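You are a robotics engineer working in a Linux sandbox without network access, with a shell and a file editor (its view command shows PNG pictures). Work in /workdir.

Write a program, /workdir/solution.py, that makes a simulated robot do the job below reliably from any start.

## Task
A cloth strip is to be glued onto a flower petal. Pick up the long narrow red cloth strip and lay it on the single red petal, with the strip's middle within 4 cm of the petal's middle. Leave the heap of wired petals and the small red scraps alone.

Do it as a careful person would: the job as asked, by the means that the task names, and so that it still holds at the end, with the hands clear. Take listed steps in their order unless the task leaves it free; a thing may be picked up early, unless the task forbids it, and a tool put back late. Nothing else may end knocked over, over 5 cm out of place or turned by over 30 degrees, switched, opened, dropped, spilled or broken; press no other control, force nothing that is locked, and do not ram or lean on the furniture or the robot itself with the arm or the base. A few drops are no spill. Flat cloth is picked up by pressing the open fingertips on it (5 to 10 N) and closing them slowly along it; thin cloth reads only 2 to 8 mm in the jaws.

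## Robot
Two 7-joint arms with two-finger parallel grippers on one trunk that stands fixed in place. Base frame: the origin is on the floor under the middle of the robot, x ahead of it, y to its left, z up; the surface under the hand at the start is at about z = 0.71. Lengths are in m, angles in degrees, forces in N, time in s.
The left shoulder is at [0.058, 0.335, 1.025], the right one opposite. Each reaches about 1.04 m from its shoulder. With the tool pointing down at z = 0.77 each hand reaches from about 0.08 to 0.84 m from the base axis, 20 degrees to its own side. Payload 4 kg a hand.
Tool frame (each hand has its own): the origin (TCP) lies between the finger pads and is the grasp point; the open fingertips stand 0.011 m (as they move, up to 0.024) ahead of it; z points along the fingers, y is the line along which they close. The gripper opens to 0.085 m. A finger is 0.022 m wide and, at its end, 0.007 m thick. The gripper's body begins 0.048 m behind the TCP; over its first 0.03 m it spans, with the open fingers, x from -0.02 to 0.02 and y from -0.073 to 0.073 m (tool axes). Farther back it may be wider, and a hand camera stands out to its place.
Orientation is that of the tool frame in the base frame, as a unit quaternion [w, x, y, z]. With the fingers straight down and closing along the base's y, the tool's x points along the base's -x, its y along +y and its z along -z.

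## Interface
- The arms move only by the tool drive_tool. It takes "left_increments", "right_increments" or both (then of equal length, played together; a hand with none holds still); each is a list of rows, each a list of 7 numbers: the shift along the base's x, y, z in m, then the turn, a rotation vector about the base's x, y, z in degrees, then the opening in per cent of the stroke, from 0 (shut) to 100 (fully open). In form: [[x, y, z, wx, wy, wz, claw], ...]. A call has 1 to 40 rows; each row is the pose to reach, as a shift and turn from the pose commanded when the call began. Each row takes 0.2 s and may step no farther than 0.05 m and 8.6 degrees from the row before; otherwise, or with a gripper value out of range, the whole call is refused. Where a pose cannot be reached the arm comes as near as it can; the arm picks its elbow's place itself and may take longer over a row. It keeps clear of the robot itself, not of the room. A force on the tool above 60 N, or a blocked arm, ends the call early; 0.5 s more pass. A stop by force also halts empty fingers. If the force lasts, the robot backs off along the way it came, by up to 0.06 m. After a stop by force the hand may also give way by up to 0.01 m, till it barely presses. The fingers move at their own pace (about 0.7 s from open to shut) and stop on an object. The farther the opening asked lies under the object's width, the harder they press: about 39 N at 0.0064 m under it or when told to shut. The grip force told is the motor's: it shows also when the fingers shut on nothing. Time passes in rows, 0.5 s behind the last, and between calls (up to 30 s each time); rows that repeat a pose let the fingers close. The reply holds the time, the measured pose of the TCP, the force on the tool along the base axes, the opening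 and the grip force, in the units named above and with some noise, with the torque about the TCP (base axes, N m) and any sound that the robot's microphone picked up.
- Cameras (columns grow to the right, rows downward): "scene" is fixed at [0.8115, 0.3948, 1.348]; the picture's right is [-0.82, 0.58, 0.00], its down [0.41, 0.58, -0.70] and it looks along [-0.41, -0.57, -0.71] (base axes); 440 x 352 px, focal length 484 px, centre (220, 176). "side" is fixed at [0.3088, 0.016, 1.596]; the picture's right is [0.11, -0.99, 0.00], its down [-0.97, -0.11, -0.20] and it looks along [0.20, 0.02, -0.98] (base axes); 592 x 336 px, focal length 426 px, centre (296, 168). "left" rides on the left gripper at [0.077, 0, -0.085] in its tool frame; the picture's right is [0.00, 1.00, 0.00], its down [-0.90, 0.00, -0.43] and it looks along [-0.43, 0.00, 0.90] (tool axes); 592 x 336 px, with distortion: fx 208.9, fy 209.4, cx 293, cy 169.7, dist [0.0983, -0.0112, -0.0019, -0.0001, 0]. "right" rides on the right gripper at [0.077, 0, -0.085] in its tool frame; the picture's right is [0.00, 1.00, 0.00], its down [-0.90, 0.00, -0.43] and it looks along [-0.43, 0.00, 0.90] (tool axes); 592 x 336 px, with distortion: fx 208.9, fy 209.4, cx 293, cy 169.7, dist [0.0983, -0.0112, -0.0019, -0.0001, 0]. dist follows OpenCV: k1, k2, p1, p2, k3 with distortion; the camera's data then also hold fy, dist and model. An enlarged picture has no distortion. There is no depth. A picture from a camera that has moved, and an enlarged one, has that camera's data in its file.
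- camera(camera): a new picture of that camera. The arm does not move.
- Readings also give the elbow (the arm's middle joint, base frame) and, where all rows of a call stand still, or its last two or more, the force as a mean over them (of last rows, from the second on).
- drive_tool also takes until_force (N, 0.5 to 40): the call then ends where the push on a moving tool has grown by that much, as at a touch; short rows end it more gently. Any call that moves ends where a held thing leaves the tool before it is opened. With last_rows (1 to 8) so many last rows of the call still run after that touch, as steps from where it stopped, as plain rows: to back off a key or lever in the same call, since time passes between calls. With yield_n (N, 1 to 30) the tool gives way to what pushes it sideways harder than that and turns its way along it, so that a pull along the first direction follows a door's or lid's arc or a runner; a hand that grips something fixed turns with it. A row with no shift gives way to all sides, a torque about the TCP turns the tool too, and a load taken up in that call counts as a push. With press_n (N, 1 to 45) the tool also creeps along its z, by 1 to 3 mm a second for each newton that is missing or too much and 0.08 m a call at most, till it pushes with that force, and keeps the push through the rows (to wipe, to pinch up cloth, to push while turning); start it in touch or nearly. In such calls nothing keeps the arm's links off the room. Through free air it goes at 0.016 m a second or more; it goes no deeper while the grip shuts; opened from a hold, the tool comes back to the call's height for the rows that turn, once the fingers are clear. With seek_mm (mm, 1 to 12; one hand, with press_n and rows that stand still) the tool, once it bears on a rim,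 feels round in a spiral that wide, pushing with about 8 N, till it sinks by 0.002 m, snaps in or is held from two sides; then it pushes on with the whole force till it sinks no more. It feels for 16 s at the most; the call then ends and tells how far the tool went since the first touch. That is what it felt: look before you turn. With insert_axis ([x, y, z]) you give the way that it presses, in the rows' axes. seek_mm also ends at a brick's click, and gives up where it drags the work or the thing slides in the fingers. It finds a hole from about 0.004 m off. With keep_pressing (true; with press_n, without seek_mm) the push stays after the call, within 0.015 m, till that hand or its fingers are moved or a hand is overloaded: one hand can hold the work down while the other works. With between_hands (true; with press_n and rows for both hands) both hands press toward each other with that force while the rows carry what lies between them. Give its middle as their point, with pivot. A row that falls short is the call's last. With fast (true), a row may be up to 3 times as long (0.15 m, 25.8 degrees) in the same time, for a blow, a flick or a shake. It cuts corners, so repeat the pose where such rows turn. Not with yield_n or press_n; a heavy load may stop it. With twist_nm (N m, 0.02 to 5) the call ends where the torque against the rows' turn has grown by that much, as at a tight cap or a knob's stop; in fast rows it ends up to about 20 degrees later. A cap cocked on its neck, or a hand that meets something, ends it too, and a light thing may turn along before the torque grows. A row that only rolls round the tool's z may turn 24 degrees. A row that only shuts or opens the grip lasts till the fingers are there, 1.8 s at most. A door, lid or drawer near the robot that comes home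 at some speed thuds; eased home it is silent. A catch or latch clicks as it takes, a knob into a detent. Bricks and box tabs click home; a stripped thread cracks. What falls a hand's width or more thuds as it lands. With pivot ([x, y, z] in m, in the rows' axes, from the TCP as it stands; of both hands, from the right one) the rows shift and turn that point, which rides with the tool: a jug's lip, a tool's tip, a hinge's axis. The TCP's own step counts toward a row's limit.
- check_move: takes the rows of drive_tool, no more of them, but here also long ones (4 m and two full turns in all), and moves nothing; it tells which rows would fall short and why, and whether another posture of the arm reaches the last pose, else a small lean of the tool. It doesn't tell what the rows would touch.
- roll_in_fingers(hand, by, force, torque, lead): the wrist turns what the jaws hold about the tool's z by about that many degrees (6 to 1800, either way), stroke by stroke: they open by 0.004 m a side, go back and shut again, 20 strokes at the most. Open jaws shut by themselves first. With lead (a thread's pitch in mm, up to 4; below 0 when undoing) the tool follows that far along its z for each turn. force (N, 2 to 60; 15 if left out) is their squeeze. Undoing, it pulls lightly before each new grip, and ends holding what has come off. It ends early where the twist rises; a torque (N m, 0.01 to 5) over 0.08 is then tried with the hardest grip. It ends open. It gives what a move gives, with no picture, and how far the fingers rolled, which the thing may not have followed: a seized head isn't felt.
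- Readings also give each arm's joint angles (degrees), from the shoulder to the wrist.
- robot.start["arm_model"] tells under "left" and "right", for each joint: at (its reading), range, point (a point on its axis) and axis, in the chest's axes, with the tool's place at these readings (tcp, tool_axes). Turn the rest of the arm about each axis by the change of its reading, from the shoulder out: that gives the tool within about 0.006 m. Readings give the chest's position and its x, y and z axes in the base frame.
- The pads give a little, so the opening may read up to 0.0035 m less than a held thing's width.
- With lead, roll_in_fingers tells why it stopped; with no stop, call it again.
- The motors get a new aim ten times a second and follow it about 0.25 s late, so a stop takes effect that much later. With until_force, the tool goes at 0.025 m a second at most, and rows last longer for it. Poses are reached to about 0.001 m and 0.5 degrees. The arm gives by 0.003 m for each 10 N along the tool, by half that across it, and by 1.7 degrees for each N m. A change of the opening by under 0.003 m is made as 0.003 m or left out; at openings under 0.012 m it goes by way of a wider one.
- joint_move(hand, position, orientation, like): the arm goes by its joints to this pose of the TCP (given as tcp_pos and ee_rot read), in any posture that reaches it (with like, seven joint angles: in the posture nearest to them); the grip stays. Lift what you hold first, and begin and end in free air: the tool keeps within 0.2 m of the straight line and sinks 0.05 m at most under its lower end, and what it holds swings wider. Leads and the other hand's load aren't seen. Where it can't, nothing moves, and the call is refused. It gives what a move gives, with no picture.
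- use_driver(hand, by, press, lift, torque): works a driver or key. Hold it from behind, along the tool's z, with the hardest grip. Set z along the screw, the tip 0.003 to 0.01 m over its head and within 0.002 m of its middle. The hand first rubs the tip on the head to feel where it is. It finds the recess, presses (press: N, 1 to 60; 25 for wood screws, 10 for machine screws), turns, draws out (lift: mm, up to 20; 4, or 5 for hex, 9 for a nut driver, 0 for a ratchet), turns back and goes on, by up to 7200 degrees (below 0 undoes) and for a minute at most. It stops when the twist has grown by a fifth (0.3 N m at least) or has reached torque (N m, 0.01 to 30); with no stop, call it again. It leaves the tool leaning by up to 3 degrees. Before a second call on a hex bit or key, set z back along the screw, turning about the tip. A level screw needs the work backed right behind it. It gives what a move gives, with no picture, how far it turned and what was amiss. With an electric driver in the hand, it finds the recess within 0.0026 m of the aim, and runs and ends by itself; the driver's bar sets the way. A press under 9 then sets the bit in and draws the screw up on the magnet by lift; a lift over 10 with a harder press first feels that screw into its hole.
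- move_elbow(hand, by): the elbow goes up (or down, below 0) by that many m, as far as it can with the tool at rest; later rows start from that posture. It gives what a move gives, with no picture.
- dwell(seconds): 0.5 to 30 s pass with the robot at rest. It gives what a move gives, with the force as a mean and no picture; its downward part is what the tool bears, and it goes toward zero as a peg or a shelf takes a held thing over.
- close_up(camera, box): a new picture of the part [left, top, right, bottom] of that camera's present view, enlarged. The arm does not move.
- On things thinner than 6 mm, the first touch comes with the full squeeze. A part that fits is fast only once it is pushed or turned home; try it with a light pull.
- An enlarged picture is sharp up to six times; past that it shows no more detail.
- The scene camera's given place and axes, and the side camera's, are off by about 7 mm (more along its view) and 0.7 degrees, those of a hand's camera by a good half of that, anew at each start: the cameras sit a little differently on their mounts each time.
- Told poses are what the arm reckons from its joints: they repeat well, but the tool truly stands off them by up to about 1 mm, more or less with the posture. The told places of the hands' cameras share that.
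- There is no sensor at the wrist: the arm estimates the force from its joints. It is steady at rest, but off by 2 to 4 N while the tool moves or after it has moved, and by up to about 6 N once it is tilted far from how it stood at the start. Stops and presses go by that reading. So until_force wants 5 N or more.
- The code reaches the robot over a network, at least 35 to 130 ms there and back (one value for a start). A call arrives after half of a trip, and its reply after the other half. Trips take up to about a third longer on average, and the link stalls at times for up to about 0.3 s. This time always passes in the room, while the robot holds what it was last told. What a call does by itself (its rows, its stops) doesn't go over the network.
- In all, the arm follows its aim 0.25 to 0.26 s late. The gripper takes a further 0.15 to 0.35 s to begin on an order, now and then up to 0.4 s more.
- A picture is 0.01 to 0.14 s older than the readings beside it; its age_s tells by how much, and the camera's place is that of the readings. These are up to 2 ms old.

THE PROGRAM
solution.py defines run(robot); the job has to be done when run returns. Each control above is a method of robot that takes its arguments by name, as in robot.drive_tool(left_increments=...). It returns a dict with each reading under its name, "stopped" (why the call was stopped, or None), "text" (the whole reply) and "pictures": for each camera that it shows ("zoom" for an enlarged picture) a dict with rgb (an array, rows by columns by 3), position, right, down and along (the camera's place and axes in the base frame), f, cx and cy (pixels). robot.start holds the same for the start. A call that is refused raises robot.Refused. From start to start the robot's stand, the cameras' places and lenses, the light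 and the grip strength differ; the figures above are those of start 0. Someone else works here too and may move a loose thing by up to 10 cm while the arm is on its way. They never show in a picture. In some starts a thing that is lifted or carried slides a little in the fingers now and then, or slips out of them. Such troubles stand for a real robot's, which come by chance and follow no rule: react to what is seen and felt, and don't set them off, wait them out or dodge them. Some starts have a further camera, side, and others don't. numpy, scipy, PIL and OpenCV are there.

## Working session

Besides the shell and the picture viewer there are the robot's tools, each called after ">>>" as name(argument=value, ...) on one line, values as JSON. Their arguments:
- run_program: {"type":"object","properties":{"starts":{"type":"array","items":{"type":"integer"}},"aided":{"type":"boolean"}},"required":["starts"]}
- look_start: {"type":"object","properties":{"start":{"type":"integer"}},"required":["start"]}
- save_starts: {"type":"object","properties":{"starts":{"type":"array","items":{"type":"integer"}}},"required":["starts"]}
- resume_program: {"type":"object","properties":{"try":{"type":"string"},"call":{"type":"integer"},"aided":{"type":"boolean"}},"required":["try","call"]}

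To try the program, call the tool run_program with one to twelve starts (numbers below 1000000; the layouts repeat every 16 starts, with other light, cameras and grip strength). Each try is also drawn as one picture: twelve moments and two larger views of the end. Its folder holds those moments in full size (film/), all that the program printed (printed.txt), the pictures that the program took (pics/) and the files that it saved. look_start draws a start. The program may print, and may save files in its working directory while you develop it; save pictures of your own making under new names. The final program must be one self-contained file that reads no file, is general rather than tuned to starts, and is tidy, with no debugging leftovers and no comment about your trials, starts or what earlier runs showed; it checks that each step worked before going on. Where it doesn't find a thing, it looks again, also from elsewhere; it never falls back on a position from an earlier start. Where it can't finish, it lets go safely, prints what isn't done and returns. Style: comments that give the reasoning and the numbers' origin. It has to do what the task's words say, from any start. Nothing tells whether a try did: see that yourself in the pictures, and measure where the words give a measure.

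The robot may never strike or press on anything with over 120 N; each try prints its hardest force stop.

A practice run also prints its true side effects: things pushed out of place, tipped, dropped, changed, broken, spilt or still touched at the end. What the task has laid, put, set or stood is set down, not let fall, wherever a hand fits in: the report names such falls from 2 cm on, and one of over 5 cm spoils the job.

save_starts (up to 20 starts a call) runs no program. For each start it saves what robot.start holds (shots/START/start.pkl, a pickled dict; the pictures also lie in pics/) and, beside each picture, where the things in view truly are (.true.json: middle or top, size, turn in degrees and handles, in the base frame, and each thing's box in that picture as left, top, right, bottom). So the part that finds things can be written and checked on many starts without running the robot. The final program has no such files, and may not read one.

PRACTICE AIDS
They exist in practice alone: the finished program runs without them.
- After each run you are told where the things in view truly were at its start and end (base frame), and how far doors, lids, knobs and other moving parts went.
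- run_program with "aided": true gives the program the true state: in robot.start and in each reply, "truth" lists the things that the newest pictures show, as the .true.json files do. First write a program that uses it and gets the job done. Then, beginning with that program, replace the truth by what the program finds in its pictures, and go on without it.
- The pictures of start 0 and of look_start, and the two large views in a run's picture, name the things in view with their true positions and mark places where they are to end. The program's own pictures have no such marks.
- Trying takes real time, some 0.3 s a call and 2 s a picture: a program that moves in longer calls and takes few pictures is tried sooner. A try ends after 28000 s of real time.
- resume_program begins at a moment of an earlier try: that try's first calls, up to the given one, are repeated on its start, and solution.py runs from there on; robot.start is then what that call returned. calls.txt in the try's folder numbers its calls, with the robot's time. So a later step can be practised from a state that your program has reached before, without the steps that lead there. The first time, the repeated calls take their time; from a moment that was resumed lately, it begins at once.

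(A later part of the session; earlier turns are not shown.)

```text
truly, at the start (base frame, m): cloth strip middle [0.5, -0.15, 0.711], its own corners [[0.581, -0.121, 0.711], [0.415, -0.165, 0.71], [0.419, -0.179, 0.71], [0.585, -0.135, 0.711]], 100% lying open; plain petal middle [0.511, 0.1, 0.712], its own corners [[0.444, 0.145, 0.71], [0.42, 0.068, 0.71], [0.562, 0.034, 0.71], [0.581, 0.149, 0.71]], 100% lying open; cloth offcut middle [0.822, -0.242, 0.721], its own corners [[0.811, -0.258, 0.72], [0.834, -0.242, 0.721], [0.833, -0.227, 0.72], [0.81, -0.243, 0.72]], 100% lying open; cloth offcut middle [0.825, -0.221, 0.721], its own corners [[0.81, -0.229, 0.72], [0.838, -0.225, 0.721], [0.839, -0.212, 0.72], [0.811, -0.217, 0.72]], 100% lying open; cloth offcut middle [0.829, -0.309, 0.721], its own corners [[0.811, -0.317, 0.72], [0.846, -0.312, 0.72], [0.847, -0.301, 0.72], [0.812, -0.305, 0.72]], 100% lying open; cloth offcut middle [0.843, -0.251, 0.721], its own corners [[0.831, -0.254, 0.721], [0.856, -0.265, 0.722], [0.855, -0.249, 0.722], [0.83, -0.237, 0.72]], 100% lying open; cloth offcut middle [0.843, -0.274, 0.721], its own corners [[0.836, -0.283, 0.72], [0.859, -0.275, 0.721], [0.85, -0.265, 0.721], [0.828, -0.274, 0.72]], 100% lying open; cloth offcut middle [0.852, -0.23, 0.721], its own corners [[0.84, -0.243, 0.72], [0.867, -0.23, 0.72], [0.864, -0.217, 0.72], [0.837, -0.23, 0.72]], 100% lying open; cloth offcut middle [0.858, -0.251, 0.722], its own corners [[0.845, -0.257, 0.722], [0.867, -0.257, 0.722], [0.872, -0.245, 0.722], [0.85, -0.245, 0.722]], 100% lying open; cloth offcut middle [0.86, -0.266, 0.721], its own corners [[0.861, -0.279, 0.72], [0.872, -0.256, 0.721], [0.859, -0.253, 0.721], [0.848, -0.276, 0.72]], 100% lying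 open; cloth offcut middle [0.859, -0.207, 0.721], its own corners [[0.845, -0.208, 0.72], [0.867, -0.218, 0.72], [0.873, -0.207, 0.72], [0.851, -0.197, 0.72]], 100% lying open; cloth offcut middle [0.873, -0.255, 0.72], its own corners [[0.859, -0.243, 0.72], [0.873, -0.267, 0.72], [0.888, -0.266, 0.72], [0.874, -0.242, 0.72]], 100% lying open; glue gun cord middle [0.855, -0.127, 0.731]; cloth offcut middle [0.876, -0.24, 0.721], its own corners [[0.874, -0.251, 0.721], [0.891, -0.234, 0.721], [0.878, -0.23, 0.721], [0.861, -0.247, 0.721]], 100% lying open; cloth offcut middle [0.884, -0.229, 0.72], its own corners [[0.868, -0.232, 0.72], [0.897, -0.24, 0.72], [0.9, -0.226, 0.72], [0.871, -0.218, 0.72]], 100% lying open; stem wire middle [0.787, 0.063, 0.728], turned -166.0 degrees
truly, at the end (base frame, m): cloth strip middle [0.502, 0.101, 0.713], its own corners [[0.581, 0.135, 0.712], [0.419, 0.081, 0.711], [0.424, 0.067, 0.711], [0.586, 0.121, 0.712]], 100% lying open; plain petal middle [0.505, 0.098, 0.712], its own corners [[0.438, 0.143, 0.71], [0.414, 0.066, 0.71], [0.556, 0.031, 0.71], [0.575, 0.147, 0.71]], 100% lying open; stem wire middle [0.787, 0.063, 0.728], turned -166.0 degrees; stem wire middle [0.803, 0.282, 0.721], turned -4.0 degrees; stem wire middle [0.8, 0.291, 0.721], turned -5.0 degrees; stem wire middle [0.79, 0.306, 0.721], turned -7.0 degrees; stem wire middle [0.803, 0.288, 0.721], turned -5.0 degrees; stem wire middle [0.789, 0.309, 0.721], turned -7.0 degrees; stem wire middle [0.811, 0.279, 0.721], turned -4.0 degrees; stem wire middle [0.792, 0.312, 0.721], turned -7.0 degrees; stem wire middle [0.8, 0.3, 0.721], turned -6.0 degrees; stem wire middle [0.8, 0.303, 0.721], turned -7.0 degrees; stem wire middle [0.811, 0.285, 0.721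], turned -4.0 degrees; stem wire middle [0.806, 0.294, 0.721], turned -6.0 degrees; stem wire middle [0.806, 0.297, 0.721], turned -6.0 degrees
truly, parts that move: glue stick in the gun slides from 0 (shut) to 90 (open) mm: -0 at the start, -0 to -0 on the way, -0 at the end
Done: the strip lies on the petal, 0.3 cm from its middle.

start 999983: the program ran to its end; ended at 33 s after 25 calls; force stops 0; side effects: none; picture: runs/019_start999983/film.png
truly, at the start (base frame, m): cloth strip middle [0.45, -0.15, 0.711], its own corners [[0.531, -0.121, 0.711], [0.365, -0.165, 0.71], [0.369, -0.179, 0.71], [0.535, -0.135, 0.711]], 100% lying open; plain petal middle [0.461, 0.1, 0.712], its own corners [[0.394, 0.145, 0.71], [0.37, 0.068, 0.71], [0.512, 0.034, 0.71], [0.531, 0.149, 0.71]], 100% lying open; cloth offcut middle [0.772, -0.242, 0.721], its own corners [[0.761, -0.258, 0.72], [0.784, -0.242, 0.721], [0.783, -0.227, 0.72], [0.76, -0.243, 0.72]], 100% lying open; cloth offcut middle [0.775, -0.221, 0.721], its own corners [[0.76, -0.229, 0.72], [0.788, -0.225, 0.721], [0.789, -0.212, 0.72], [0.761, -0.217, 0.72]], 100% lying open; cloth offcut middle [0.779, -0.309, 0.721], its own corners [[0.761, -0.317, 0.72], [0.796, -0.312, 0.72], [0.797, -0.301, 0.72], [0.762, -0.305, 0.72]], 100% lying open; cloth offcut middle [0.793, -0.251, 0.721], its own corners [[0.781, -0.254, 0.721], [0.806, -0.265, 0.722], [0.805, -0.249, 0.722], [0.78, -0.237, 0.72]], 100% lying open; cloth offcut middle [0.793, -0.274, 0.721], its own corners [[0.786, -0.283, 0.72], [0.809, -0.275, 0.721], [0.8, -0.265, 0.721], [0.778, -0.274, 0.72]], 100% lying open; cloth offcut middle [0.802, -0.23, 0.721], its own corners [[0.79, -0.243, 0.72], [0.817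, -0.23, 0.72], [0.814, -0.217, 0.72], [0.787, -0.23, 0.72]], 100% lying open; cloth offcut middle [0.808, -0.251, 0.722], its own corners [[0.795, -0.257, 0.722], [0.817, -0.257, 0.722], [0.822, -0.245, 0.722], [0.8, -0.245, 0.722]], 100% lying open; cloth offcut middle [0.81, -0.266, 0.721], its own corners [[0.811, -0.279, 0.72], [0.822, -0.256, 0.721], [0.809, -0.253, 0.721], [0.798, -0.276, 0.72]], 100% lying open; cloth offcut middle [0.809, -0.207, 0.721], its own corners [[0.795, -0.208, 0.72], [0.817, -0.218, 0.72], [0.823, -0.207, 0.72], [0.801, -0.197, 0.72]], 100% lying open; glue gun cord middle [0.805, -0.127, 0.731]; cloth offcut middle [0.823, -0.255, 0.72], its own corners [[0.809, -0.243, 0.72], [0.823, -0.267, 0.72], [0.838, -0.266, 0.72], [0.824, -0.242, 0.72]], 100% lying open; cloth offcut middle [0.826, -0.24, 0.721], its own corners [[0.824, -0.251, 0.721], [0.841, -0.234, 0.721], [0.828, -0.23, 0.721], [0.811, -0.247, 0.721]], 100% lying open; cloth offcut middle [0.834, -0.229, 0.72], its own corners [[0.818, -0.232, 0.72], [0.847, -0.24, 0.72], [0.85, -0.226, 0.72], [0.821, -0.218, 0.72]], 100% lying open; stem wire middle [0.74, 0.306, 0.721], turned -7.0 degrees
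truly, at the end (base frame, m): cloth strip middle [0.46, 0.106, 0.713], its own corners [[0.538, 0.14, 0.711], [0.378, 0.086, 0.711], [0.382, 0.072, 0.711], [0.543, 0.126, 0.712]], 100% lying open; plain petal middle [0.461, 0.1, 0.712], its own corners [[0.394, 0.146, 0.71], [0.37, 0.069, 0.71], [0.512, 0.034, 0.71], [0.532, 0.15, 0.71]], 100% lying open; stem wire middle [0.737, 0.063, 0.728], turned -166.0 degrees; stem wire middle [0.753, 0.282, 0.721], turned -4.0 degrees; stem wire middle [0.75, 0.291, 0.721], turned -5.0 degrees; stem wire middle [0.74, 0.306, 0.721], turned -7.0 degrees; stem wire middle [0.753, 0.288, 0.721], turned -5.0 degrees; stem wire middle [0.739, 0.309, 0.721], turned -7.0 degrees; stem wire middle [0.761, 0.279, 0.721], turned -4.0 degrees; stem wire middle [0.742, 0.312, 0.721], turned -7.0 degrees; stem wire middle [0.75, 0.3, 0.721], turned -6.0 degrees; stem wire middle [0.75, 0.303, 0.721], turned -7.0 degrees; stem wire middle [0.761, 0.285, 0.721], turned -4.0 degrees; stem wire middle [0.756, 0.294, 0.721], turned -6.0 degrees; stem wire middle [0.756, 0.297, 0.721], turned -6.0 degrees
Done: the strip lies on the petal, 0.5 cm from its middle.
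```

```bash
cd /workdir && md5sum solution.py runs/018_start101/solution.py runs/019_start999983/solution.py; cat runs/01[89]_*/printed.txt | grep -vc '^Done'; L=""; for d in runs/019_*; do L="$L $(ls $d/pics/*_right.png | tail -1)"; done; python3 - $L <<'EOF'
import sys,cv2,numpy as np
ims=[]
for f in sys.argv[1:]:
    im=cv2.imread(f)[20:220,176:416]; im=cv2.resize(im,None,fx=1.2,fy=1.2,interpolation=cv2.INTER_CUBIC)
    cv2.putText(im,f.split('/')[1][4:],(4,14),0,0.5,(0,255,255),1); ims.append(im)
cv2.imwrite('dev/a.png',np.vstack([np.hstack(ims[i:i+4]) for i in range(0,12,4)]))
EOF
```

```text
a4722b954d8e72337835aab77dd4838e  solution.py
a4722b954d8e72337835aab77dd4838e  runs/018_start101/solution.py
a4722b954d8e72337835aab77dd4838e  runs/019_start999983/solution.py
0
```

View /workdir/dev/a.png

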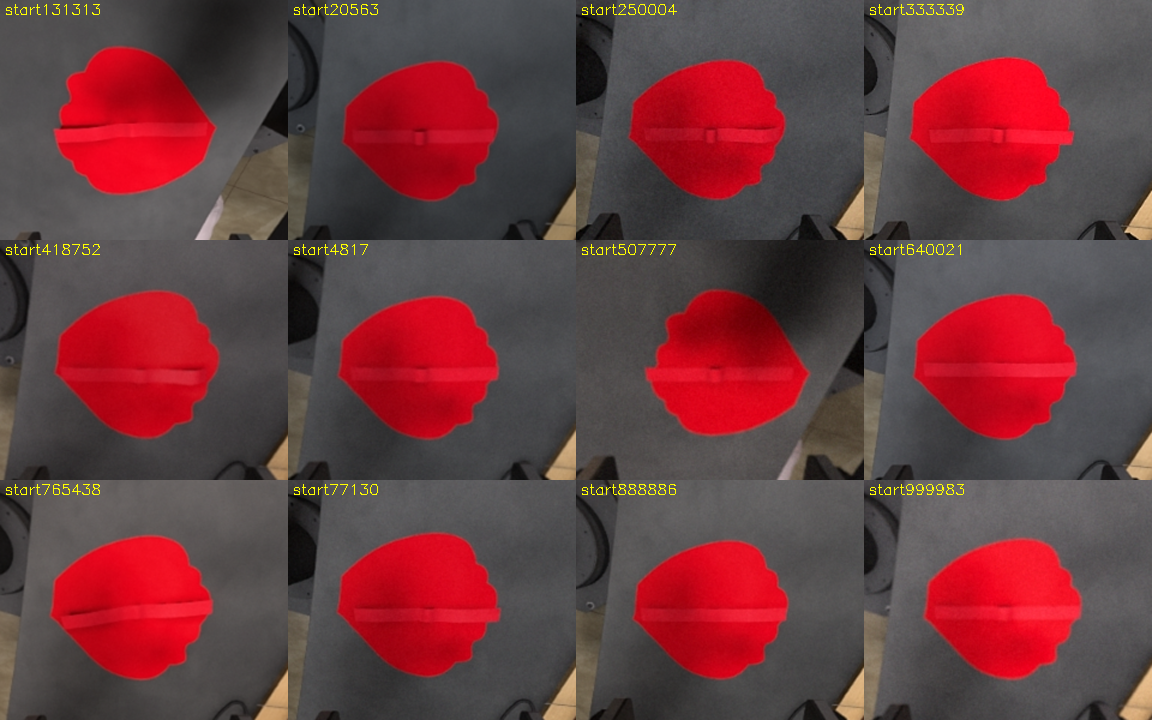

